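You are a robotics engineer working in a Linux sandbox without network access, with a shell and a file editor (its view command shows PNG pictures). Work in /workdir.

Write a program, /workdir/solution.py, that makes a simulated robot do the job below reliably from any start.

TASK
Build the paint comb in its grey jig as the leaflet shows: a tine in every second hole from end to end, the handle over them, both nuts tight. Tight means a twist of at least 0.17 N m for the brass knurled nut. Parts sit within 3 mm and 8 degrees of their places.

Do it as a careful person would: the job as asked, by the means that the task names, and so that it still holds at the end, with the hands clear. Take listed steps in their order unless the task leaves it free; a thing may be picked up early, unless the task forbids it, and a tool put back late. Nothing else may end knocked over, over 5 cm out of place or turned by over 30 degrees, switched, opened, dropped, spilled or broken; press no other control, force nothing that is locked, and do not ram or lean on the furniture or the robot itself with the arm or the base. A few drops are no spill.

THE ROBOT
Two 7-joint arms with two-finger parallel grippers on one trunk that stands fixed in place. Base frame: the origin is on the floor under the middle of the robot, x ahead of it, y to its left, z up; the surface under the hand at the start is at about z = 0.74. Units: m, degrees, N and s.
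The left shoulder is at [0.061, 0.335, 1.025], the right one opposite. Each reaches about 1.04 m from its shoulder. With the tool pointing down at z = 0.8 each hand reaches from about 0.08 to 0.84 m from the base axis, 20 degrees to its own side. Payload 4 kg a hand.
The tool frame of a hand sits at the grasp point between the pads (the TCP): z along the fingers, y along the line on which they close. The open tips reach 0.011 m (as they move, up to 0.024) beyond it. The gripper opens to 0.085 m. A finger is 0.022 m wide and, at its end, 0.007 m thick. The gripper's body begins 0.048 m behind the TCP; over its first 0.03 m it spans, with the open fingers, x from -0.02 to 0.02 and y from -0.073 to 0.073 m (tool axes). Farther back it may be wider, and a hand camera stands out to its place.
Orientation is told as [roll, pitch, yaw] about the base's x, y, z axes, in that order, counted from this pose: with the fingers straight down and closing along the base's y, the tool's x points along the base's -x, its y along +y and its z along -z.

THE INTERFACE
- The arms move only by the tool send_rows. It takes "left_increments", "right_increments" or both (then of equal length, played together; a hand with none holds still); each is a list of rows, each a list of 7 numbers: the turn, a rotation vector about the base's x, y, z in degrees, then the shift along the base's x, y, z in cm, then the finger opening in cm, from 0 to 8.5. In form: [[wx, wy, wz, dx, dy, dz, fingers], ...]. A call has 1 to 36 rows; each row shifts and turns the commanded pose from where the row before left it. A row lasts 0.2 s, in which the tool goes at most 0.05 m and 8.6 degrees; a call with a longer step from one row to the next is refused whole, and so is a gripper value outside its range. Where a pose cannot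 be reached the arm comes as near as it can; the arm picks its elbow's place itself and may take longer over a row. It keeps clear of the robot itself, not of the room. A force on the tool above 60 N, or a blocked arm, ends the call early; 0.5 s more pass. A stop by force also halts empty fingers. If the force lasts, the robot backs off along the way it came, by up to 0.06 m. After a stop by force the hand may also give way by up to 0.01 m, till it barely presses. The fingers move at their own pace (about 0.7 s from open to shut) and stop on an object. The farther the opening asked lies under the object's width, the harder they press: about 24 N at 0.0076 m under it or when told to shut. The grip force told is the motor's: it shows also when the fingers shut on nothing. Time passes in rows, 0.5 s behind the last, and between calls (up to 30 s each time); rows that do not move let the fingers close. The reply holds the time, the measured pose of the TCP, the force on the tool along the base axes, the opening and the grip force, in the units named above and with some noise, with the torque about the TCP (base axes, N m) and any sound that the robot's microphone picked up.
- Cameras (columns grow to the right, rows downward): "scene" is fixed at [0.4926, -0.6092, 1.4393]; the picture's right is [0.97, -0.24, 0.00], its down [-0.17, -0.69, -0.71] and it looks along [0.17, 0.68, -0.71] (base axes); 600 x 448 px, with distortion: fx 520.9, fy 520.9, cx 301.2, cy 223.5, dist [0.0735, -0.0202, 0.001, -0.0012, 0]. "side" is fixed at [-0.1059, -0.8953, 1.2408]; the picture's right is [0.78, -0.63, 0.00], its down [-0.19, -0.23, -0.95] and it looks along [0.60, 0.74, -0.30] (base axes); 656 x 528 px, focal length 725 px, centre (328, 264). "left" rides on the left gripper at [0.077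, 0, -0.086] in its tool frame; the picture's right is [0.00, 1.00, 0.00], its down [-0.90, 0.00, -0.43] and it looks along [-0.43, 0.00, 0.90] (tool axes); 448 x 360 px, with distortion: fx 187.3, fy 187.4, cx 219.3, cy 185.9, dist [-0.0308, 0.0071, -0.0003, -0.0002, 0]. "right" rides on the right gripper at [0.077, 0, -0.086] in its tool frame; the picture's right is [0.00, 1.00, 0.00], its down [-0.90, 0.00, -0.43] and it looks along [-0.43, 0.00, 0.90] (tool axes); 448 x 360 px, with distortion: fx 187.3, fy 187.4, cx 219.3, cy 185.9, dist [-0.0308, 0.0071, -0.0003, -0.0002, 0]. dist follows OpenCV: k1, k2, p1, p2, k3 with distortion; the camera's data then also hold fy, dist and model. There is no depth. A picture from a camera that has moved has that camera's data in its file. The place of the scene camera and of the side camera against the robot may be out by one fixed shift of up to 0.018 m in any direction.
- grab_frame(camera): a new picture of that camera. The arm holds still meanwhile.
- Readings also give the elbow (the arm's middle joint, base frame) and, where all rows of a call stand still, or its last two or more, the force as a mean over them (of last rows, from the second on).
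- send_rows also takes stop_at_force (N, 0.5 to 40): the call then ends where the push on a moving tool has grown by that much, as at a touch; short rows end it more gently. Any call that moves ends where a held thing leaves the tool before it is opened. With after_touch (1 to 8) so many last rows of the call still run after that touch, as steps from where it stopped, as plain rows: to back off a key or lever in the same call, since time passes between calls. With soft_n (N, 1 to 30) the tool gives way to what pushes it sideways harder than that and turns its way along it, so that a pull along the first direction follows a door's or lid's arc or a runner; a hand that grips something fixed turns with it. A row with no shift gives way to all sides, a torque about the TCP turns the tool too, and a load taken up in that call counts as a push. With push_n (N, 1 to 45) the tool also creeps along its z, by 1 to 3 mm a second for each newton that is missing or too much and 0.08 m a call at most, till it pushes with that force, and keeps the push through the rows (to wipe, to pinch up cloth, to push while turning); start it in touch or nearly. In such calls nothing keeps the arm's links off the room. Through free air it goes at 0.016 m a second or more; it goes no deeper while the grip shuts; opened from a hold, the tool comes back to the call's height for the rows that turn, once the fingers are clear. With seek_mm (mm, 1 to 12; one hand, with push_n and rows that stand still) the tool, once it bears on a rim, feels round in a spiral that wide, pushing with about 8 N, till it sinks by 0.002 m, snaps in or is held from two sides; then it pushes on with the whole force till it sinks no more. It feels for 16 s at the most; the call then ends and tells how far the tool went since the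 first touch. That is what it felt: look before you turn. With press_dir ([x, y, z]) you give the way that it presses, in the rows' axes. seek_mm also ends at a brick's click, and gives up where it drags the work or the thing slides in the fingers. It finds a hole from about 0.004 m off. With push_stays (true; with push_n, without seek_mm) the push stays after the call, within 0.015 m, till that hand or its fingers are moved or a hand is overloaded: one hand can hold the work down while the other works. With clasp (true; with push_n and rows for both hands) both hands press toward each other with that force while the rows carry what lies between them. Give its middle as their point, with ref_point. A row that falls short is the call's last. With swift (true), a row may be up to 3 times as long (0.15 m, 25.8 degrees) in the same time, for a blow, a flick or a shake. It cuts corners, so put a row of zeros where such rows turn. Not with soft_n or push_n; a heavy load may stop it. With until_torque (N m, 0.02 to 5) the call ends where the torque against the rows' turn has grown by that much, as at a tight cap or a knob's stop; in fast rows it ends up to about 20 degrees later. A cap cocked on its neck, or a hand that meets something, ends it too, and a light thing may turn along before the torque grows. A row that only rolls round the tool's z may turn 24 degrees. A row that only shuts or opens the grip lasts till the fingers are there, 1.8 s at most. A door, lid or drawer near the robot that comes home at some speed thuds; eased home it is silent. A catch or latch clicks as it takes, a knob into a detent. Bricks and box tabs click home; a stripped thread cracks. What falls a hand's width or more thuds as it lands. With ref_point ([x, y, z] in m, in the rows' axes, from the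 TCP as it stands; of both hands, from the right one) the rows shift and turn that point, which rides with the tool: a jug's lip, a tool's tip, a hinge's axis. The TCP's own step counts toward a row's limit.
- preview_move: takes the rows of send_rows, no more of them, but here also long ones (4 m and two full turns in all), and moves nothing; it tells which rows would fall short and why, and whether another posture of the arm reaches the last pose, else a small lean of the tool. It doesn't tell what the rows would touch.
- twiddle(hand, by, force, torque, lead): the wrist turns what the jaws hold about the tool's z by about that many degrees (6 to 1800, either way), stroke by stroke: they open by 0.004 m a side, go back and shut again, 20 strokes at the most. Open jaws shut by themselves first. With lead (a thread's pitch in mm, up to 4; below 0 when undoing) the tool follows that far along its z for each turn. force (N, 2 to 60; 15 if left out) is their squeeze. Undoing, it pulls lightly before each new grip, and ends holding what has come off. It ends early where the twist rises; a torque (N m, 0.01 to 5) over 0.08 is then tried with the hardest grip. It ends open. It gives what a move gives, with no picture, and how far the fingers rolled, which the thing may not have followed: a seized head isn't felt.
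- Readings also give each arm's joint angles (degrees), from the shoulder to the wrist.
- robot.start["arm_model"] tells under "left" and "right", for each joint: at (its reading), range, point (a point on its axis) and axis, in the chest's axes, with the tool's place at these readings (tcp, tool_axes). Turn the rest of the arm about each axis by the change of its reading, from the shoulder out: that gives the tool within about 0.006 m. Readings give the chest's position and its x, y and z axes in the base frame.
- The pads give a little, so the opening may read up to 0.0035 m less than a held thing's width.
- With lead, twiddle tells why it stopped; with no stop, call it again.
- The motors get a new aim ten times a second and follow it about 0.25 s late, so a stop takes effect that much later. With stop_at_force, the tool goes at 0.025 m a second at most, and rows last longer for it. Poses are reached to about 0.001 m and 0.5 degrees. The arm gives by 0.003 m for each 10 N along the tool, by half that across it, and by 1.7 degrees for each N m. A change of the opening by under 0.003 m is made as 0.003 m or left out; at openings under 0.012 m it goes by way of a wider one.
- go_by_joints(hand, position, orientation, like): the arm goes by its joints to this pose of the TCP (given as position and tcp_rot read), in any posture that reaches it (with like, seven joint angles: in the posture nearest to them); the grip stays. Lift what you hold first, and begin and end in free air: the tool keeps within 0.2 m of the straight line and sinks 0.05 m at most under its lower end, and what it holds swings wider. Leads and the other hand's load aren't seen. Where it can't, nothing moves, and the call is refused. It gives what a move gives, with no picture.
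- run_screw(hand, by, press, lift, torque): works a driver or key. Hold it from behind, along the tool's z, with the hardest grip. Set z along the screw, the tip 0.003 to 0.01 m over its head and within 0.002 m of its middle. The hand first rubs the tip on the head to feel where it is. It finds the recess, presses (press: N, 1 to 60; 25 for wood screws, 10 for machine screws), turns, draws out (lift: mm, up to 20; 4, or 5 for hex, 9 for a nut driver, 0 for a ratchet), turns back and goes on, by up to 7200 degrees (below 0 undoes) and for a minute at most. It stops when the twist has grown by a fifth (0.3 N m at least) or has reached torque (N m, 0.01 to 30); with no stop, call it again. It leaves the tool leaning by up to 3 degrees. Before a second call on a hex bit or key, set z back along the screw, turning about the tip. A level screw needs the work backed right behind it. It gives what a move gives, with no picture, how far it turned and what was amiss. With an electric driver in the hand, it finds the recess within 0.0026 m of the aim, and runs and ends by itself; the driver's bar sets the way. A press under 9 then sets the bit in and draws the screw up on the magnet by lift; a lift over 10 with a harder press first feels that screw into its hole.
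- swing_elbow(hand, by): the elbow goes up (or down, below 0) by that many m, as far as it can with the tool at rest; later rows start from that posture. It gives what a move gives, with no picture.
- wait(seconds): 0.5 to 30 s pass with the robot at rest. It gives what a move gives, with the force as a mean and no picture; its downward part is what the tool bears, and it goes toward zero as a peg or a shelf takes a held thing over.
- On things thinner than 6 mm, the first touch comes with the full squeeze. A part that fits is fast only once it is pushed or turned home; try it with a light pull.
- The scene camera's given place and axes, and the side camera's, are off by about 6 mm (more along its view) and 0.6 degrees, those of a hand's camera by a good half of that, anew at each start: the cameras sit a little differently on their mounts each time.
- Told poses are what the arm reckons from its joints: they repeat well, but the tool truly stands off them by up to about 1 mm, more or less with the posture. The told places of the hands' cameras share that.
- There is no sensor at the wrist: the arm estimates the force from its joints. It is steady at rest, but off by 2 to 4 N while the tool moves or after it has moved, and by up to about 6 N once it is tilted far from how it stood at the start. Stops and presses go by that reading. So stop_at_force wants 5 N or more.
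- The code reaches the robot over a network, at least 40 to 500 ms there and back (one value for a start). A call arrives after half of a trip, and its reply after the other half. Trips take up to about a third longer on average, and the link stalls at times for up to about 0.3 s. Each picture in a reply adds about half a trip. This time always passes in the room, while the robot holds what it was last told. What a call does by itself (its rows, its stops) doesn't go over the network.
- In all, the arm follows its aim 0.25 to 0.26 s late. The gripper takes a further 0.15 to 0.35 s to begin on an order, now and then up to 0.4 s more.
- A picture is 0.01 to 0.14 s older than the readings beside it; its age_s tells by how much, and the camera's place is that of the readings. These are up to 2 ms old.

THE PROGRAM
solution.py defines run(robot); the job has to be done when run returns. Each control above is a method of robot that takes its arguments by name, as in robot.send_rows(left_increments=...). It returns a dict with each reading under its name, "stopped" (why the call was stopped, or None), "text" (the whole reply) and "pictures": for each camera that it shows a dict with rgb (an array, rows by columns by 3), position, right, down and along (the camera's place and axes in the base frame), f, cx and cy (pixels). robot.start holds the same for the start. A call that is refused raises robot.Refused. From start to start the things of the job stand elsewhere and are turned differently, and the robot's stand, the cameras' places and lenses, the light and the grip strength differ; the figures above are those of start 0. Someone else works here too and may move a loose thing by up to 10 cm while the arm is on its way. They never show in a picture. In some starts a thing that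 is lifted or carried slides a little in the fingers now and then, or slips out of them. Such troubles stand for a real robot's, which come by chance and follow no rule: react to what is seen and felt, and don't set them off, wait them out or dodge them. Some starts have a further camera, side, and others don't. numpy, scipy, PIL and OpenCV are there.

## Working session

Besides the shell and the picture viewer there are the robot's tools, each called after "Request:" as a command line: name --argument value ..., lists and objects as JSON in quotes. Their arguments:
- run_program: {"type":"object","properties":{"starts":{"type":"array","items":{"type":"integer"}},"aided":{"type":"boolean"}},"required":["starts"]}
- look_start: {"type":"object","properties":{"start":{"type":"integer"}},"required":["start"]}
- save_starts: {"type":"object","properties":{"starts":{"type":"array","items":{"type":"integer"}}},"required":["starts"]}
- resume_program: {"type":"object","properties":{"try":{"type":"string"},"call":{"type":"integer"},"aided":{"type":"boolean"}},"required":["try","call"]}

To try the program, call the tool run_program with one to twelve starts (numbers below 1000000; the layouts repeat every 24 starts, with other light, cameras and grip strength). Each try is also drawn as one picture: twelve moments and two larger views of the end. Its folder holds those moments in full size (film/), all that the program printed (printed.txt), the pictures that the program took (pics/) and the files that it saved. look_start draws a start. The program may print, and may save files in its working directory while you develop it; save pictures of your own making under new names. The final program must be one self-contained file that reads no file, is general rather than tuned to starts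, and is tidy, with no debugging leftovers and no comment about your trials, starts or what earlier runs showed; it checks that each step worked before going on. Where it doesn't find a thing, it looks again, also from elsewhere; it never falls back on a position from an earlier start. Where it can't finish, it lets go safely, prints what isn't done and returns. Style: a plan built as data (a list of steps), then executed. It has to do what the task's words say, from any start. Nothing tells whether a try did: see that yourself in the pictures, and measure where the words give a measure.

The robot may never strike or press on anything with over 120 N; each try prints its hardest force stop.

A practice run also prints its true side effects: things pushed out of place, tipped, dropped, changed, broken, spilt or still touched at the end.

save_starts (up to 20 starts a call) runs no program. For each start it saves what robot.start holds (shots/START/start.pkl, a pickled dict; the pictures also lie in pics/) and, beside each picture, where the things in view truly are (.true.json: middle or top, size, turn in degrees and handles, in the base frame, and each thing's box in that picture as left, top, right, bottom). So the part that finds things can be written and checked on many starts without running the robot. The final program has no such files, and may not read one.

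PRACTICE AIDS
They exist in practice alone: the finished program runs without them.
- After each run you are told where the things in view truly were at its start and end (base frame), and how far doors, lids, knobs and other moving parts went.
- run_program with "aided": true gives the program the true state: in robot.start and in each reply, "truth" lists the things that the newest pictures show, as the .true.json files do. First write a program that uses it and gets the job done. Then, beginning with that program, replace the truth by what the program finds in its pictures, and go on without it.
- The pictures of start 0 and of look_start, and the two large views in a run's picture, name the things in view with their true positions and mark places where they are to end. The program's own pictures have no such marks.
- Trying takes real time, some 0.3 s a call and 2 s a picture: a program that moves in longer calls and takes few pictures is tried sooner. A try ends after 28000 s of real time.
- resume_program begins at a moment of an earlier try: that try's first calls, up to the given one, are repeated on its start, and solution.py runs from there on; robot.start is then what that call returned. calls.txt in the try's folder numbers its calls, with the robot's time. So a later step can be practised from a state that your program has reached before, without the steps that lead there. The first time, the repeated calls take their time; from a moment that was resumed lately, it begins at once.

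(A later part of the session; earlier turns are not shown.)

```bash
cd /workdir; sed -n 351,700p src/e_job.py; cat dev/dbg.py
```

```text
            trace("sighted", model.name, brief(seen), round(score, 2), "off", brief(inverse(pose) @ seen @ inverse(held))) #DBG
            view.items.append((model, seen, "%.2f" % score)) #DBG
            return seen @ inverse(held) if score > 0.45 and agrees(seen, pose @ held, 0.002 * reach, 3 * turn) else None

        hand, pose, held = self.use(hold.hand), hold.pose, in_hand(model, thing, hold.pose)
        self.forget(model, thing)
        self.lost[model] = thing
        others = [solid for other, place in self.things() for solid in other.placed(place)]
        hand.travel(pose @ shift(z=max(0.045, 0.87 - pose[2, 3])), hold.opening)
        seen = sighted(4, 1.5)
        if seen is None and not trusted:
            raise Setback(f"the {model.name} is not where it was seen")
        pose = pose if seen is None else seen
        self.failed.append(pose)            # till the fingers have shut on the thing
        hand.move(hand.nearest(pose @ shift(z=0.035)))
        hand.feel(pose, 0.004)
        seen = sighted(2, 0.7)
        pose = pose if seen is None else seen
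        off = abs((inverse(hand.pose) @ pose)[:3, 3])
        there = np.all(off < (0.007, 0.004, 0.006))
        if there and np.any(off[:2] > (0.0015, 0.001)):
            hand.move(pose)
        if not (there and hand.shut_on(hold.grip)):
            hand.opening = hold.opening
            hand.run(hand.still())
            hand.back_off(0.05)
            raise Setback(f"the fingers did not shut on the {model.name}")
        del self.lost[model], self.failed[-1]
        off = inverse(hand.pose) @ pose
        hand.load, hand.held = model, frame(off[:3, 3] * (1, 0, 1), lean=angles(off)[1]) @ held
        self.lift(hand)

    def lift(self, hand):
        """Takes the load up; one that lies under the bar is first drawn out from there."""
        load = apply(inverse(self.work) @ hand.pose @ hand.held, filling(hand.load))
        if self.fitted and load[:, 2].max() < 0.005 and np.all(abs(load[:, :2]) < (0.11, 0.02), axis=1).any():
            side = np.sign((inverse(self.work) @ hand.pose @ shift(z=0.05))[1, 3])
            hand.rise(0.008)
            hand.feel(hand.nearest(shift(*(0.075 * side * self.work[:3, 1])) @ hand.aimed), 0.005, force=10)
        upright = tilt(hand.pose @ hand.held) < 20 and hand.load is TINE
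        hand.rise(SHAFT + 0.008 if upright else 0.035, 0.012)

    def put_down(self, hand):
        """Lays the load on a free part of the table in front of the robot."""
        model = hand.load
        rest = self.ending(hand, model, hand.held, hand.width, None, self.points())[1]
        if rest is None:
            rest = hand.pose @ hand.held
            rest = raised(rest, TABLE - lowest(model.placed(rest)))
        else:
            hand.travel(raised(rest @ inverse(hand.held), 0.025), over=self.skyline())
        trace("rest", brief(rest), brief(rest @ inverse(hand.held))) #DBG
        hand.feel(raised(rest @ inverse(hand.held), -0.001), 0.003)
        self.lost[model] = hand.pose @ hand.held @ shift(*model.middle)
        hand.rise(0.001)
        hand.release()
        if abs(hand.aim[5]) > 35:           # drawn back on the level, the upper finger tips the thing the right way
            hand.feel(shift(*0.03 * hand.pose[:2, 2]) @ hand.aimed, 0.004)
        hand.back_off(0.05)

    def sight_stud(self, view, seat):
        """Sets the work right by the stud that a nut is to go on."""
        guess = raised(self.work @ seat, -THREAD_LENGTH)
        stud, score = refit(view, STUD, guess, STUD.freedom)
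        trace("stud", brief(stud), round(score, 2), brief(inverse(guess) @ stud)) #DBG
        view.items.append((STUD, stud, "%.2f" % score)) #DBG
        if score > STUD.least_score:
            self.work = shift(*(stud - guess)[:3, 3]) @ self.work

    def count_tines(self, hand):
        """Looks past the handle in the fingers whether all tines are still in their holes."""
        def is_missing(model, seat):
            head = view.project(apply(self.work @ seat, model.solids[0]))
            shown = view.shows(head)
            return model is TINE and shown.mean() > 0.4 and view.sample(view.tints["green"], head)[shown].max() < 0.3

        hand.travel(shift(*0.05 * hand.aimed[:2, 0]) @ hand.aimed, over=self.skyline())
        view = hand.examine()
        trace("count", [(round(float(view.shows(h).mean()), 2), round(float(view.sample(view.tints["green"], h).max()), 2)) for h in [view.project(apply(self.work @ s, m.solids[0])) for m, s in self.fitted[1:]]]) #DBG
        missing = [part for part in self.fitted if is_missing(*part)]
        if missing:
            self.doubt(missing)

    def insert(self, hand, seat):
        """Lowers the load into its seat, trying one spot after another, and lets go of it there."""
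        def goal(spot=np.eye(4)):
            return self.work @ ending @ spot @ inverse(hand.held)

        def viewpoint():
            nonlocal ending
            pose = self.ending(hand, model, hand.held, hand.width, seat, self.points())[1]
            if pose is None:
                self.put_down(hand)
                raise Setback(f"the {model.name} has to be gripped anew")
            ending = inverse(self.work) @ pose
            if model.is_round:
                return raised(goal(shift(0.022 if model is NUT else 0)), fitting.entry + 0.014)
            return min((raised(goal(shift(y=aside)), fitting.entry + 0.03) for aside in (-0.04, 0.04)),
                       key=lambda pose: apart(pose, frame(hand.shoulder)))

        model, fitting, ending = hand.load, FITTINGS[hand.load], None
        for attempt, spot in enumerate(fitting.spots):
            if attempt % (len(fitting.spots) // 3 if model.is_round else 3) == 0:
                view = self.visit_work(hand, viewpoint)
                if model is NUT:
                    self.sight_stud(view, seat)
                if model is HANDLE:
                    self.count_tines(hand)
                if not model.is_round:
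                    hand.move(raised(goal(spot), fitting.entry + 0.008))
                    hand.examine()
            hand.move(raised(goal(spot), fitting.entry + (0.007 if attempt == 0 else 0.004)))
            trace("aim", model.name, attempt, "off", brief(inverse(self.work @ ending) @ hand.pose @ hand.held)) #DBG
            left = self.sink(hand, goal(spot), fitting)
            trace("sunk", model.name, round(left * 1000, 1)) #DBG
            if left < -0.0038:
                break
            if left < fitting.slack:
                hand.resync()
                hand.rise(0.001)
                hand.release()
                hand.rise(0.03)
                return
            if model is TINE and abs(left - fitting.entry) < 0.008:
                hand.held = inverse(hand.pose) @ raised(hand.pose @ hand.held, fitting.entry - left)
            hand.rise(max(fitting.entry - left, 0) + 0.004, 0.005)
        hand.rise(fitting.entry + 0.01, 0.005)
        self.put_down(hand)
        self.find_work()
        raise Setback(f"the {model.name} did not go into its seat")

    @staticmethod
    def sink(hand, goal, fitting):
        """Lowers the load as far as it goes. Returns the height by which the hand stays above its goal."""
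        def left():
            return hand.pose[2, 3] - goal[2, 3]

        if hand.feel(raised(goal, max(fitting.entry - 0.005, 0)), 0.0015) > 0.002:
            return left()
        if fitting.entry > 0.02:
            hand.feel(goal if fitting.fall else raised(goal, 0.004), 0.004, force=8)
        if not fitting.fall:
            hand.feel(raised(goal, -0.008), force=8)
        return left()

    def sits(self, hand, model, seat, least_score):
        """Whether pictures show a part in its seat."""
        def viewpoint():
            if model.is_round:
                return frame((*(self.work @ seat)[:2, 3], 0.90), *hand.aim[3:5])
            return self.across_work(hand)

        views = [self.visit_work(hand, viewpoint, [(model, seat)])]
        goal, freedom = self.work @ seat, leeway(3, 3, 0)
        if model is not TINE:
            views += hand.circle(goal, SURVEYING[1::2])
            freedom = leeway(3, 3, 4) if model.is_round else leeway(4, 3, 4, 0, 1.5, 1)
        studs = BAR.placed(self.work)[1:] if model is HANDLE else []
        pose, score = fit([(view.without(studs), model) for view in views], goal, freedom)
        trace("sits", model.name, brief(inverse(goal) @ pose), round(score, 2)) #DBG
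        for view in views: view.items.append((model, pose, "%.2f" % score)) #DBG
        return score > least_score and in_seat(model, pose, goal)

    # The steps

    def look_over(self, side, models):
        """Checks a camera on the first of these kinds of thing that serves, and notes where they all are."""
        hand = self.use(self.hands[side])
        for lookout in hand.lookouts():
            hand.travel(lookout, 0.085)
            view = hand.look()
            for gauge in models:
                things = find(view, gauge, lookout, 0.3)
                views = things and self.calibrate(hand, gauge, things)
                if views:
                    for model in models:
                        if not self.take_stock(views, model, frame(np.mean([pose[:3, 3] for pose in things], axis=0))):
                            for pose in find(view, model, lookout, 0.45):
                                if all(apart(pose, other) > 0.03 for other in self.loose[model]):
                                    self.lost.setdefault(model, pose)
                    return
        raise Setback("nothing was seen to stand still")

    def fit_part(self, model, seat):
        load = self.hand.load
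        if load not in (None, model):
            self.put_down(self.hand)
            self.search(load)
        if not self.hand.load:
            trusted = model in self.lost or not self.loose[model]
            if trusted:
                self.search(model)
            thing = min(self.loose[model], key=lambda pose: apart(pose, self.work @ seat))
            if in_seat(model, thing, self.work @ seat):
                self.forget(model, thing)
                self.note_fitted(model, seat)
                return
            if model is NUT and in_seat(model, thing, raised(self.work @ seat, -THREAD_LENGTH)):
                thing[:] = thing @ OTHER_FACE   # it slid down the stud, as its thread takes from one face only
            lies_true = not model.is_round or tilt(thing) < 1 or model is TINE and on_clear_table(thing)
            direct = self.plan(model, thing, seat) if lies_true else None
            hold = direct or self.plan(model, thing, None)
            if hold is None:
                self.drag(model, thing)
            self.pick(model, thing, hold, trusted)
            if not direct or hold.hand.width > hold.grip.width + ASKEW:
                self.put_down(hold.hand)
                raise Setback(f"the {model.name} was laid down for a better grip")
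        self.insert(self.hand, seat)
        self.lost[model] = self.work @ seat
        if not self.sits(self.hand, model, seat, model.least_score):
            raise Setback(f"the {model.name} is not seen in its seat")
        del self.lost[model]
        self.note_fitted(model, seat)

    def tighten(self, seat):
        """Runs a nut down its stud, stroke by stroke, till it stands a twist."""
        def on_nut(yaw):
            return frame(axis + grip.centre, yaw) @ grasp(grip, lean)

        def arc(first, last, drop):
            count = int(abs(last - first) / (8.01 if lean else 20.01)) + 1
            return sum((hand.rows_to(raised(on_nut(first + (last - first) * k / count), -drop * k / count))
                        for k in range(1, count + 1)), [])

        def height():
            return (self.fitted[-1][1] - seat)[2, 3]

        def break_off(reason):
            hand.opening = grip.width + PLAY
            hand.run(hand.still())
            hand.rise(0.05)
            raise Setback(reason)

        def viewpoint():
            nonlocal axis, middle
            axis = (self.work @ seat)[:3, 3]
            middle = hand.free_yaw(axis)
            return raised(on_nut(middle + sweep / 2), 0.05)

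        if self.fitted[-1][0] is not NUT or apart(self.fitted[-1][1], seat) > 0.01:
            self.fit_part(NUT, raised(seat, THREAD_LENGTH))
        grip, axis, middle = NUT.grips[0], (self.work @ seat)[:3, 3], 0
        hands = sorted(self.hands.values(), key=lambda hand: hand is not self.hand)
        for (lean, sweep), hand in product(STROKES, hands):
            if all(hand.reaches(on_nut(hand.free_yaw(axis) + k * sweep / 2)) for k in (-1, 0, 1)):
                break
        else:
            raise Setback("the nut is out of reach")
        trace("screw", hand.side, lean, sweep) #DBG
        hand.opening = grip.width + PLAY
        self.visit_work(hand, viewpoint)
        viewpoint()
        if hand.feel(on_nut(middle + sweep / 2), 0.004) > 0.003:
            break_off("the fingers did not come down round the nut")
        to_turn = 360 * height() / THREAD_PITCH
        while to_turn > -1500:
            seen, score = refit(hand.look(), NUT, frame(axis + (0, 0, height())), leeway(3, 3, 0))
            trace("nut", round(2160 - to_turn), brief(inverse(frame(axis)) @ seen), round(score, 2)) #DBG
            if score > 0.4:
                axis = axis + 0.6 * np.r_[seen[:2, 3] - axis[:2], 0]
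            hand.move(on_nut(middle + sweep / 2))
            if not hand.shut_on(grip):
                if np.isclose(height(), THREAD_LENGTH):     # its thread has not taken, so it may have fallen off
                    self.lost[NUT] = self.work @ self.fitted.pop()[1]
                break_off("the fingers did not shut on the nut")
            hand.send(arc(middle + sweep / 2, middle - sweep / 2, 0.001), until_torque=STALL)
            to_turn -= max(middle + sweep / 2 - hand.aim[3], 20)
            self.fitted[-1] = NUT, raised(seat, max(to_turn, 0) / 360 * THREAD_PITCH)
            hand.opening = grip.width + 0.009
            checking = to_turn < -100
            hand.run(hand.still() + arc(hand.aim[3], middle + (15 if checking else sweep / 2), 0))
            if checking:
                torque = float(np.interp(-to_turn, (400, 1000), TIGHT))
                hand.reading = self.robot.twiddle(hand=hand.side, by=30, force=30, torque=torque, lead=1)
                trace_call(hand, 0, {}) #DBG
                hand.resync()
                if "twist" in (hand.reading["stopped"] or ""):
                    break
                if "nothing" in (hand.reading["stopped"] or ""):
                    break_off("the fingers came off the nut")
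                hand.run(hand.rows_to(on_nut(hand.aim[3])) + arc(hand.aim[3], middle + sweep / 2, 0))
        else:
            break_off("the nut does not get tight")
        hand.move(on_nut(hand.aim[3]))
        hand.shut_on(grip)
        hand.run(arc(hand.aim[3], hand.aim[3] - NIP, 0) + hand.still())
        hand.release()
        hand.rise(0.03)
        if not self.sits(hand, NUT, seat, 0.4):     # it has just been felt, so only its height is in question
            raise Setback("the nut is tight, but not down on the handle")

    def withdraw(self):
        for hand in self.hands.values():
            if hand.load:
                self.put_down(hand)
            hand.park()


def nut_seat(place, height=0.0):
    return shift(place, 0, BAR_HEIGHT + PLATE_HEIGHT + height)


PLAN = [
    ("look over the tines and nuts", Job.look_over, "right", (TINE, NUT)),
    ("look over the bar and handle", Job.look_over, "left", (BAR, HANDLE)),
    ("find the jig", Job.find_work),
    ("lay the bar in the jig", Job.fit_part, BAR, shift()),
    *[(f"put a tine into hole {hole}", Job.fit_part, TINE, shift(*BAR.holes[hole - 1])) for hole in (1, 3, 5, 7, 9)],
    ("set the handle over the tines", Job.fit_part, HANDLE, shift(z=BAR_HEIGHT)),
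    ("set the first nut on its stud", Job.fit_part, NUT, nut_seat(STUD_PLACES[0], THREAD_LENGTH)),
    ("tighten the first nut", Job.tighten, nut_seat(STUD_PLACES[0])),
    ("set the second nut on its stud", Job.fit_part, NUT, nut_seat(STUD_PLACES[1], THREAD_LENGTH)),
    ("tighten the second nut", Job.tighten, nut_seat(STUD_PLACES[1])),
]
ATTEMPTS = 20


def perform(job, name, action, *arguments):
    """Does one step, with further attempts after a setback. Returns whether it is done."""
    for _ in range(ATTEMPTS):
        try:
            job.prepare()
            action(job, *arguments)
            return True
        except (Setback, job.robot.Refused, ValueError, cv2.error) as trouble:   # the last two: a fit that broke down
            print(f"{name}: {trouble}")
            trace("SETBACK", name, trouble, "" if isinstance(trouble, Setback) else traceback.format_exc()) #DBG
            job.recover(trouble)
    return False


def run(robot):
    job = Job(robot)
    for number, step in enumerate(PLAN):
        if not checkpoint(job, number, step[0]): continue #DBG
        if not perform(job, *step):
            print("Not done:", "; ".join(name for name, *_ in PLAN[number:]))
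            break
    else:
        print("The comb is built.")
    perform(job, "take the hands away", Job.withdraw)


# ---- development wrapper
import pickle, base64, traceback, time as _time
_DBG=open('debug.txt','w'); _LOG=[]; _CK={}; _S={'t':0,'calls':0,'step':''}
_MODELS={m.name:m for m in globals().values() if isinstance(m,Model)}
def brief(T): return '(%.1f %.1f %.1f|%.1f %.1f %.1f)'%(*(T[:3,3]*1e3),*angles(T))
def trace(*a): print('%6.1f #%d'%(_S['t'],_S['calls']),*[str(x).replace("'",'').replace('np.float64','') for x in a],file=_DBG,flush=True)
def trace_call(h,n,o):
    r=h.reading; extra=[l[:150] for l in r['text'].split('\n') if not l.startswith(('left','right','chest','t:'))]
    now=np.r_[h.pose[:3,3],angles(h.pose)]; e=now-h.aim; e[3]=wrap(e[3]); e[:3]*=1e3
    trace('  ',h.side[0],n,brief(h.pose),'e[%s]'%' '.join('%.1f'%x for x in e),'F',r.get(h.side+'_mean force',h.read('ft_force')),'Tz',h.read('torque')[2],'w',h.read('grip_width'),h.read('grasp_force'),'j7',h.read('joint angles')[6],'WOUND %s'%h.read('joint angles') if h.is_wound_up else '',o.get('stop_at_force',''),extra or '')
def remember_view(picture,hand_pose,opening,mount):
    p=dict(picture); p['rgb']=cv2.imencode('.png',np.ascontiguousarray(p['rgb']))[1]
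    items=[]; _LOG.append(dict(t=_S['t'],call=_S['calls'],step=_S['step'],picture=p,hand_pose=hand_pose,opening=opening,mount=mount,items=items,truth=_S.get('truth')))
    trace('   view',len(_LOG)-1); return items
class _Pk(pickle.Pickler):
    def persistent_id(s,o): return ('m',o.name) if isinstance(o,Model) else None
class _Un(pickle.Unpickler):
    def persistent_load(s,p): return _MODELS[p[1]]
def _state(job):
    import io; f=io.BytesIO()
    _Pk(f).dump(dict(job={k:v for k,v in vars(job).items() if k not in('robot','hands','hand')},hand=job.hand and job.hand.side,hands={s:{k:v for k,v in vars(h).items() if k not in('robot','reading')}|{'reading':{k:v for k,v in h.reading.items() if k not in('pictures','truth')}} for s,h in job.hands.items()}))
    return f.getvalue()
def checkpoint(job,number,name):
    if RESUME and number<RESUME[0]: return False
    if number>=STOP_AT: return False
    if RESUME and number==RESUME[0]:
        import io; st=_Un(io.BytesIO(base64.b64decode(RESUME[2]))).load(); vars(job).update(st['job']); job.hand=job.hands.get(st['hand']); _S['calls']=RESUME[1]
        for s,h in job.hands.items(): vars(h).update(st['hands'][s])
    _S['step']=name; _CK[number]=(number,_S['calls'],base64.b64encode(_state(job)).decode()); trace('STEP',number,name)
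    return True
class _Robot:
    def __init__(s,r): s._r=r; s.start=r.start; s.Refused=r.Refused
    def __getattr__(s,k):
        def call(**kw):
            _S['calls']+=1; r=getattr(s._r,k)(**kw); _S['t']=r.get('t',_S['t']); _S['truth']=r.get('truth',_S.get('truth')); return r
        return call
_run=run
def run(robot):
    try: _run(_Robot(robot))
    except Exception: trace(traceback.format_exc()); raise
    finally:
        for e in _LOG: e['items']=[(m.name,*r) for m,*r in e['items']]
        pickle.dump(_LOG,open('log.pkl','wb')); pickle.dump(_CK,open('ckpt.pkl','wb'))
_LAYOUTS={0: [0.628, 0.05, 0.578, 0.228], 1: [0.678, 0.15, 0.661, 0.422], 2: [0.678, 0.15, 0.68, 0.403], 3: [0.624, 0.044, 0.611, 0.322], 4: [0.728, 0.1, 0.736, 0.282], 5: [0.668, 0.065, 0.632, 0.348], 6: [0.629, 0.077, 0.612, 0.292], 7: [0.728, 0.1, 0.73, 0.299], 8: [0.684, 0.16, 0.671, 0.466], 9: [0.678, 0.25, 0.65, 0.486], 10: [0.677, 0.07, 0.615, 0.375], 11: [0.678, 0.1, 0.678, 0.377], 12: [0.628, 0.1, 0.578, 0.334], 13: [0.628, 0.05, 0.567, 0.324], 14: [0.678, 0.15, 0.679, 0.423], 15: [0.678, 0.15, 0.675, 0.554], 16: [0.628, 0.15, 0.568, 0.411], 17: [0.628, 0.25, 0.563, 0.54], 18: [0.678, 0.05, 0.625, 0.311], 19: [0.628, 0.2, 0.594, 0.397], 20: [0.678, 0.2, 0.685, 0.404], 21: [0.628, 0.15, 0.647, 0.327], 22: [0.674, 0.17, 0.676, 0.446], 23: [0.728, 0.15, 0.684, 0.381]}
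def layout_id(robot):
    T=robot.start['truth']; T=T['things'] if isinstance(T,dict) else T
    j=[t for t in T if 'jig' in t['name']][0]['centre'][:2]+[t for t in T if 'drilled' in t['name']][0]['centre'][:2]
    return min(_LAYOUTS,key=lambda s:np.abs(np.array(_LAYOUTS[s])-j).sum())
def show_truth(job,*names):
    T=job.robot.grab_frame(camera='scene').get('truth') or []
    trace('TRUTH',[(t['name'].split()[-1],t['centre'],t['yaw'],t['tilt']) for t in T if t['name'].split()[-1] in names and 'board' not in t['name']])
```

```bash
cd /workdir; cat tmp/t.sh tmp/s.sh; bash tmp/t.sh 065_start1692 225 330 'zzz' 230 | head -90; ls runs/065_start1692
```

```text
#!/bin/bash
# t.sh run t0 t1 [exclude] [width]: compact trace
awk -v a=$2 -v b=$3 '$1>=a && $1<=b' /workdir/runs/$1/debug.txt | grep -vE "${4:-   view |preview|shaft|locate}" | sed -E 's/-0\.0\b/0/g; s/\.0\b//g; s/ Tz [-0-9.]+//; s/ j7 [-0-9.]+//; s/ +/ /g; s/\["?stopped in row [0-9]+ \([a-z]+ hand\): the force on the tool ch.*/STOP/; s/(F \[[-0-9]+)\.[0-9]+, ([-0-9]+)\.[0-9]+, ([-0-9]+)\.[0-9]+/\1 \2 \3/' | cut -c1-${5:-150}
#!/bin/bash
# s.sh run [pattern] : short story of a run
grep -hE "${2:-STEP|SETBACK|DROP|TRUE|plan |sunk|rest |Traceback|Error|screw|push}" /workdir/runs/$1/debug.txt | grep -v '^ *[0-9.]* #[0-9]*    [lr] ' | sed -E 's/-0\.0\b/0/g; s/\.0\b//g; s/\.[0-9]\b//g; s/ +/ /g; s/#[0-9]+ //; s/SETBACK .*(jig|hole [0-9]|tines|its stud|nut) (the|no) /!! \2 /; s/, \(0, 0, 0[.0-9]*\)//; s/slipped out of the fingers/slipped/' | grep -v 'slipped$' | cut -c1-${3:-150}
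 226.6 #144 l 13 (326.2 -38.7 890.2|86.9 0.1 0.1) e[-0.8 0.3 0.2 -0.1 0.1 0.1] F [0 -2 -0] w 0.0853 0 
 226.6 #145 view 40
 229.9 #146 l 13 (404.2 32.9 890.2|176.9 0.1 0.1) e[-0.8 0.9 0.2 -0.1 0.1 0.1] F [0 -1 -0] w 0.0853 0 
 229.9 #147 view 41
 233.2 #148 l 13 (332.6 111.9 890.9|-92.8 0.2 0.2) e[-1.4 0.9 0.9 0.2 0.2 0.2] F [1 -1 0] w 0.0853 0 
 233.2 #149 view 42
 233.2 #149 shaft (330.5 35.6 746.2|6 80 0) 80 747.2 0.96 0.42
 233.2 #149 shaft (424.4 231 757.9|3.5 31 180) 149 753.2 0.19 0.15
 233.2 #149 locate tine [((330.6 35.6 746.3|6 84.5 0), (0.99)), ((424.4 231 760.5|3.5 31 180), (0.16))]
 233.2 #149 stock tine [(330.6 35.6 746.3|6 84.5 0), (527.6 -156.4 799|0 0 0), (726.8 -154.8 799|0 0 0)] 
 233.2 #149 plan tine (726.8 -154.8 799|0 0 0) 10.9 (right, (725 -155.3 826.4|-165 -5 0), (0, 0, 0.0055))
 237.4 #150 l 13 (408.6 481.2 1019.9|-37.3 0.2 -0.3) e[-1.4 1.2 -0.1 0.2 0.2 -0.3] F [0 -0 -0] w 0.0853 0 
 241.2 #151 r 16 (720.3 -156.3 870.5|-165.1 -4.9 0) e[-0.7 -0.3 -0.5 -0.1 0.1 0] F [-2 0 -2] w 0.0267 0 
 241.2 #152 view 43
 241.2 #152 sighted tine (727.6 -155.4 799|-165 0 0) 1 off (-0.5 0.8 0|0 0 0)
 242.5 #153 r 3 (722.3 -157.1 860.7|-165.1 -4.9 0) e[-0.7 -0.1 -0.3 -0.1 0.1 0] F [0 0 -3] w 0.0267 0 
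 244.8 #154 r 9 (725.1 -155.9 825.6|-165.1 -4.9 0) e[-0.9 0.1 -0.4 -0.1 0.1 0] F [-0.4, 1.1, -1] w 0.0267 0.1 6 
 244.8 #155 view 44
 244.8 #155 sighted tine (727.7 -155.4 799|-165 0 0) 1 off (-0.1 0 0|0 0 0)
 246.1 #156 r 1 (725.1 -155.9 825.5|-165.1 -4.9 0) e[-0.9 0.1 -0.5 -0.1 0.1 0] F [-0 1 -0] w 0.0124 22.6 
 247.7 #157 r 5 (725.4 -156 881.6|-165.1 -5 0) e[-0.6 0 -0.4 -0.1 0 0] F [-1 1 -2] w 0.0124 22.3 
 250 #158 r 12 (633.9 72 928.2|-151 -4.9 0.3) e[9.9 -26 31.2 -1.5 0.1 0.3] F [-2 0 -1] w 0.0035 0.1 [heard: thud, stopped in row 9 (right hand): the held thing left the tool; the commanded pose is now the measured one]
 250 #158 SETBACK put a tine into hole 5 the tine slipped out of the fingers 
 254.3 #159 r 19 (624.4 -1.7 890.3|80.6 0 -0.2) e[0.4 -0.7 0.3 0.1 0 -0.2] F [-1 1 -1] w 0.0848 0.1 
 254.3 #160 view 45
 257.6 #161 r 13 (656.3 25.6 889.9|170.4 0.2 -0.2) e[0.3 -1.4 -0.1 -0.1 0.2 -0.2] F [-0 0 -2] w 0.0848 0 
 257.6 #162 view 46
 260.9 #163 r 13 (599.9 106.2 890.4|-99.6 0.2 -0.1) e[-0.1 -0.8 0.4 -0.1 0.2 -0.1] F [-2 0 -2] w 0.0848 0.1 
 260.9 #164 view 47
 264.2 #165 r 13 (561.5 85.1 890.5|-9.8 0 -0.5) e[-0.5 -0.9 0.5 -0.3 0 -0.5] F [-1 1 -2] w 0.0848 0 
 264.2 #166 view 48
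 264.2 #166 shaft (638.9 65.3 757.1|-65.5 87 0) 87 757.4 0.39 0.74
 264.2 #166 shaft (426.6 234.3 745.7|166 52 180) 128 742.3 0.37 0.11
 264.2 #166 locate tine [((638.8 65.3 755.3|-65.5 84.5 0), (0.74)), ((426.6 234.3 745.7|166 52 180), (0.16)), ((527.8 -158.2 799|0 0 0), (0.78))]
 264.2 #166 stock tine [(527.6 -156.4 799|0 0 0), (638.8 65.3 755.3|-65.5 84.5 0), (330.6 35.6 746.3|6 84.5 0)] 
 264.2 #166 plan tine (638.8 65.3 755.3|-65.5 84.5 0) relay inf None
 264.2 #166 SETBACK put a tine into hole 5 no hand can get at the tine 
 268.2 #167 r 3 (565.7 79 890.3|-9.8 0.1 0.2) e[0.7 0 0.3 0.7 0.1 0.2] F [-2 -0 -2] w 0.0848 0.2 
 268.2 #168 view 49
 271.4 #169 r 13 (604.2 100.9 890|-100.2 0 0.1) e[0.2 -0.1 0 0.3 0 0.1] F [-2 -0 -1] w 0.0848 0 
 271.4 #170 view 50
 274.7 #171 r 13 (660.4 21.1 889.8|169.9 -0.1 0.4) e[0.4 0.1 -0.2 0.4 -0.1 0.4] F [-1 -0 -1] w 0.0848 0 
 274.7 #172 view 51
 277.9 #173 r 13 (624.8 -7.6 890.5|80.1 0.1 0) e[-0.2 0.4 0.5 0.6 0.1 0] F [-1 0 -0] w 0.0848 0.1 
 277.9 #174 view 52
 277.9 #174 shaft (639.2 65 756.8|-65.5 90 0) 90 756.8 0.35 0.76
 277.9 #174 locate tine [((527.8 -158 799|0 0 0), (0.76)), ((639.2 65 755.3|-65.5 84.5 0), (0.7))]
 277.9 #174 stock tine [(527.6 -156.4 799|0 0 0), (639.2 65 755.3|-65.5 84.5 0), (330.6 35.6 746.3|6 84.5 0)] 
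 277.9 #174 plan tine (639.2 65 755.3|-65.5 84.5 0) relay inf None
 277.9 #174 SETBACK put a tine into hole 5 no hand can get at the tine 
 281.9 #175 r 3 (625.3 -8.5 890.2|79.6 0.1 0) e[-0.7 0.5 0.2 0.1 0.1 0] F [-1 1 -1] w 0.0848 0.1 
 281.9 #176 view 53
 285.1 #177 r 13 (659.9 20 890.4|169.6 0.2 0.2) e[-0.1 0 0.4 0.1 0.2 0.2] F [-1 1 -1] w 0.0848 0.1 
 285.1 #178 view 54
 288.4 #179 r 13 (605.1 100.4 889.7|-100.6 0 0.4) e[0.1 0.4 -0.3 -0.1 0 0.4] F [-1 -0 -2] w 0.0848 0.1 
 288.4 #180 view 55
 291.7 #181 r 13 (565.5 77.9 890.9|-10.5 0.3 0.2) e[0.5 -0.1 0.9 0 0.3 0.2] F [-1 1 -2] w 0.0848 0 
 291.7 #182 view 56
 291.7 #182 shaft (638.4 65.5 753.7|-66 90 0) 90 753.7 0.57 0.75
 291.7 #182 locate tine [((638.4 65.6 755.3|-66 84.5 0), (0.81)), ((528.3 -157.8 799|0 0 0), (0.79))]
 291.7 #182 stock tine [(527.6 -156.4 799|0 0 0), (638.4 65.6 755.3|-66 84.5 0), (330.6 35.6 746.3|6 84.5 0)] 
 291.7 #182 plan tine (638.4 65.6 755.3|-66 84.5 0) relay inf None
 291.7 #182 SETBACK put a tine into hole 5 no hand can get at the tine 
 295.3 #183 r 3 (565.5 79.2 889|-10.1 -0.5 0.2) e[0.5 0.2 -1 -0.1 -0.5 0.2] F [-1 0 -2] w 0.0848 0.1 
 295.3 #184 view 57
 298.6 #185 r 13 (603.5 101.3 889|-100.1 -0.5 0.1) e[-0.5 0.3 -1 -0.1 -0.5 0.1] F [-0 -0 -1] w 0.0848 0 
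 298.6 #186 view 58
 301.9 #187 r 13 (660.3 20.5 889.1|169.9 -0.5 0.2) e[0.3 -0.5 -0.9 -0.1 -0.5 0.2] F [-1 -0 -2] w 0.0848 0 
 301.9 #188 view 59
 305.2 #189 r 13 (624.4 -7.5 889.8|80 -0.4 0.2) e[-0.6 0.5 -0.2 0 -0.4 0.2] F [-0 0 -1] w 0.0848 0.1 
 305.2 #190 view 60
 305.2 #190 shaft (638.4 65.2 755.2|-66 90 0) 90 755.2 0.41 0.75
 305.2 #190 locate tine [((638.4 65.2 755.3|-66 84.5 0), (0.74)), ((527.6 -158 799|0 0 0), (0.69))]
 305.2 #190 stock tine [(527.6 -156.4 799|0 0 0), (638.4 65.2 755.3|-66 84.5 0), (330.6 35.6 746.3|6 84.5 0)] 
 305.2 #190 plan tine (638.4 65.2 755.3|-66 84.5 0) relay inf None
 305.2 #190 SETBACK put a tine into hole 5 no hand can get at the tine 
 308.7 #191 r 3 (625.6 -9.6 889.6|79.5 0 0.6) e[0.6 -0.6 -0.4 0 0 0.6] F [-1 0 -3] w 0.0848 0 
 308.7 #192 view 61
 311.9 #193 r 13 (661.1 19.9 889|169.6 0.1 0.4) e[1.1 -1.1 -1 0.1 0.1 0.4] F [-0 0 -1] w 0.0848 0.1 
 311.9 #194 view 62
 315.2 #195 r 13 (605 100.5 888.9|-100.6 0.2 0.2) e[1 -0.5 -1.1 -0.1 0.2 0.2] F [-2 -0 -2] w 0.0848 0 
 315.2 #196 view 63
 318.4 #197 r 13 (566.2 77.8 889.2|-10.7 0.3 0.2) e[1.2 -1.2 -0.8 -0.2 0.3 0.2] F [-1 0 -1] w 0.0848 0 
 318.4 #198 view 64
 318.4 #198 shaft (638.3 66.1 754.4|-65 89 0) 89 754.5 0.53 0.75
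 318.4 #198 locate tine [((638.3 66.1 755.3|-65 84.5 0), (0.79)), ((527.9 -158.1 799|0 0 0), (0.76))]
 318.4 #198 stock tine [(527.6 -156.4 799|0 0 0), (638.3 66.1 755.3|-65 84.5 0), (330.6 35.6 746.3|6 84.5 0)] 
 318.4 #198 plan tine (638.3 66.1 755.3|-65 84.5 0) relay inf None
 318.4 #198 SETBACK put a tine into hole 5 no hand can get at the tine 
 322.1 #199 r 3 (565 79.5 890.2|-10.2 -0.4 0.3) e[0 0.5 0.2 -0.2 -0.4 0.3] F [-2 -1 -1] w 0.0848 0.1 
calls.txt
ckpt.pkl
debug.txt
film
film.png
log.pkl
pics
printed.txt
solution.py
```

```bash
cd /workdir; cat tmp/vt.py; cat tmp/sv.py; cat tmp/glare.py; ls dev; cat dev/cocklab.py
```

```text
import sys,glob,pickle,time
exec(''.join(open(f).read() for f in sorted(glob.glob('/workdir/src/[a-z]_*.py'))))
def trace(*a): pass
def brief(T): return '(%.1f %.1f %.1f|%.1f %.1f %.1f)'%(*(T[:3,3]*1e3),*angles(T))
def remember_view(*a): return []
MODELS={m.name:m for m in list(globals().values()) if isinstance(m,Model)}
np.set_printoptions(precision=2,suppress=True,linewidth=190)
def hpose(st,h): r=st[h+'_tcp_rot']; return frame(st[h+'_position'],r[2],-r[1],r[0])
def mkview(e,mount=None):
    if 'picture' in e:
        p=dict(e['picture']); p['rgb']=cv2.imdecode(p['rgb'],1); return View(p,e['hand_pose'],e['opening'],e['mount'] if mount is None else mount)
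    h=e['cam']; return View(e['reply']['pictures'][h],hpose(e['last'],h),e['last'][h+'_grip_width'],np.eye(4) if mount is None else mount)
def load(r): return [e for e in pickle.load(open(f'/workdir/runs/{r}/log.pkl','rb')) if 'picture' in e or e['cam'] in('left','right')]
def grid(ims,c):
    while len(ims)%c: ims=ims+[ims[0]*0]
    return np.vstack([np.hstack(ims[i:i+c]) for i in range(0,len(ims),c)])
def draw(v,items=(),s=1,mask=False,label=''):
    im=cv2.resize(np.clip(v.rgb[:,:,::-1],0,255).astype(np.uint8),None,fx=s,fy=s,interpolation=cv2.INTER_CUBIC).copy()
    if mask:
        o=cv2.resize(v.open,None,fx=s,fy=s,interpolation=cv2.INTER_NEAREST); im[cv2.morphologyEx(o,cv2.MORPH_GRADIENT,np.ones((2,2)))>0]=(255,0,255)
    for m,T,*t in items:
        m=MODELS.get(m,m); P,_=outline(v,m,T)
        for q in (v.project(apply(T,np.vstack([P,np.reshape(m.holes,(-1,3))])))+.5)*s-.5: cv2.circle(im,tuple(np.round(q).astype(int).tolist()),0,(0,0,255),-1)
        if t: cv2.putText(im,t[0],tuple((v.project(T[:3,3])*s+6).astype(int).tolist()),0,.4,(255,0,0),1)
    cv2.putText(im,label,(4,16),0,.55,(0,0,255),1)
    return im
def truths(e,n): return [t for t in e['reply'].get('truth',[]) if t['name'].endswith(n)]
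# sv.py cols scale run:views ...   (views: a,b,c or a-b)
exec(open('/workdir/tmp/vt.py').read())
ims=[]
for a in sys.argv[3:]:
    r,vs=a.split(':'); L=load(r); idx=[]
    for p in vs.split(','):
        idx+=list(range(int(p.split('-')[0]),int(p.split('-')[1])+1)) if '-' in p[1:] else [int(p)]
    for i in idx:
        if i<len(L): e=L[i]; ims.append(draw(mkview(e),[it for it in e['items'] if float(it[2][:4])>.3],float(sys.argv[2]),label=f"{r[-7:]} v{i} t{e['t']:.0f}"))
cv2.imwrite('/workdir/tmp/a.png',grid(ims,int(sys.argv[1])))
import sys
exec(open('/workdir/tmp/vt.py').read())
from multiprocessing import Pool
def one(r):
    try: L=load(r)
    except Exception as e: return r,None
    out={}
    for e in L:
        if 'picture' not in e: continue
        its=[it for it in e['items'] if it[0]=='bar' and float(it[2][:4])>.6 and tilt(it[1])<5]
        if not its or e['step'].startswith(('set the','tighten')): continue
        v=mkview(e); P=its[0][1]
        px=v.project(apply(P,[(x,y,0.016) for x in np.linspace(-0.08,0.08,9) for y in (-0.0095,0.0095)]))[None]
        sh=v.shows(px)[0]
        if sh.sum()<8: continue
        k='jig' if P[2,3]>0.78 else 'board' if P[2,3]>0.745 else 'table'
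        out.setdefault(k,[]).append((np.median(v.sample(v.rgb,px)[0][sh][:,0]),np.median(v.sample(v.tints['beech'],px)[0][sh])))
    return r,out
runs=[d.split('/')[1] for d in sorted(glob.glob('runs/04[589]_*')+glob.glob('runs/05[0357]_*')+glob.glob('runs/06[35]_*'))]
with Pool(8) as p: R=p.map(one,runs)
for k in ('board','jig','table'):
    rows=[(np.max([a for a,b in o[k]]),np.min([b for a,b in o[k]]),np.median([b for a,b in o[k]]),r) for r,o in R if o and k in o]
    print(k,len(rows),'max R pct',np.percentile([x[0] for x in rows],[50,90,97,100]).round())
    for x in sorted(rows,key=lambda x:x[1])[:6]: print('   R %.0f tint min %.2f median %.2f %s'%x)
cam0.py
cocklab.py
curvelab.py
curvelab2.py
d1.py
d2.py
dbg.py
droplab.py
e2.py
e3.py
e4.py
e5.py
e6.py
e7.py
e8.py
e9.py
fliplab.py
knocklab.py
lab.py
lab2.py
lostlab.py
nutlab.py
nutlab2.py
tiplab.py

# ---- cocked handle lab
_ck0=checkpoint
def checkpoint(job,number,name):
    r=_ck0(job,number,name)
    if r and number==RESUME[0]:
        _S['calls']=236
        rd=job.robot.send_rows(left_increments=[[0,0,0,0,0,0,8.5]])
        for h in job.hands.values():
            h.reading=rd; h.opening=0.085; h.load=None; h.aim=h.aim_for(h.pose); h.resync()
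        job.hand=job.hands['left']
        job.loose[NUT]=[frame((0.3992,0.2003,0.740)),frame((0.6252,-0.1744,0.749))]
    return r
```

```bash
cd /workdir; python tmp/sv.py 2 1.6 065_start1692:45-48
```

```text
(no output)
```

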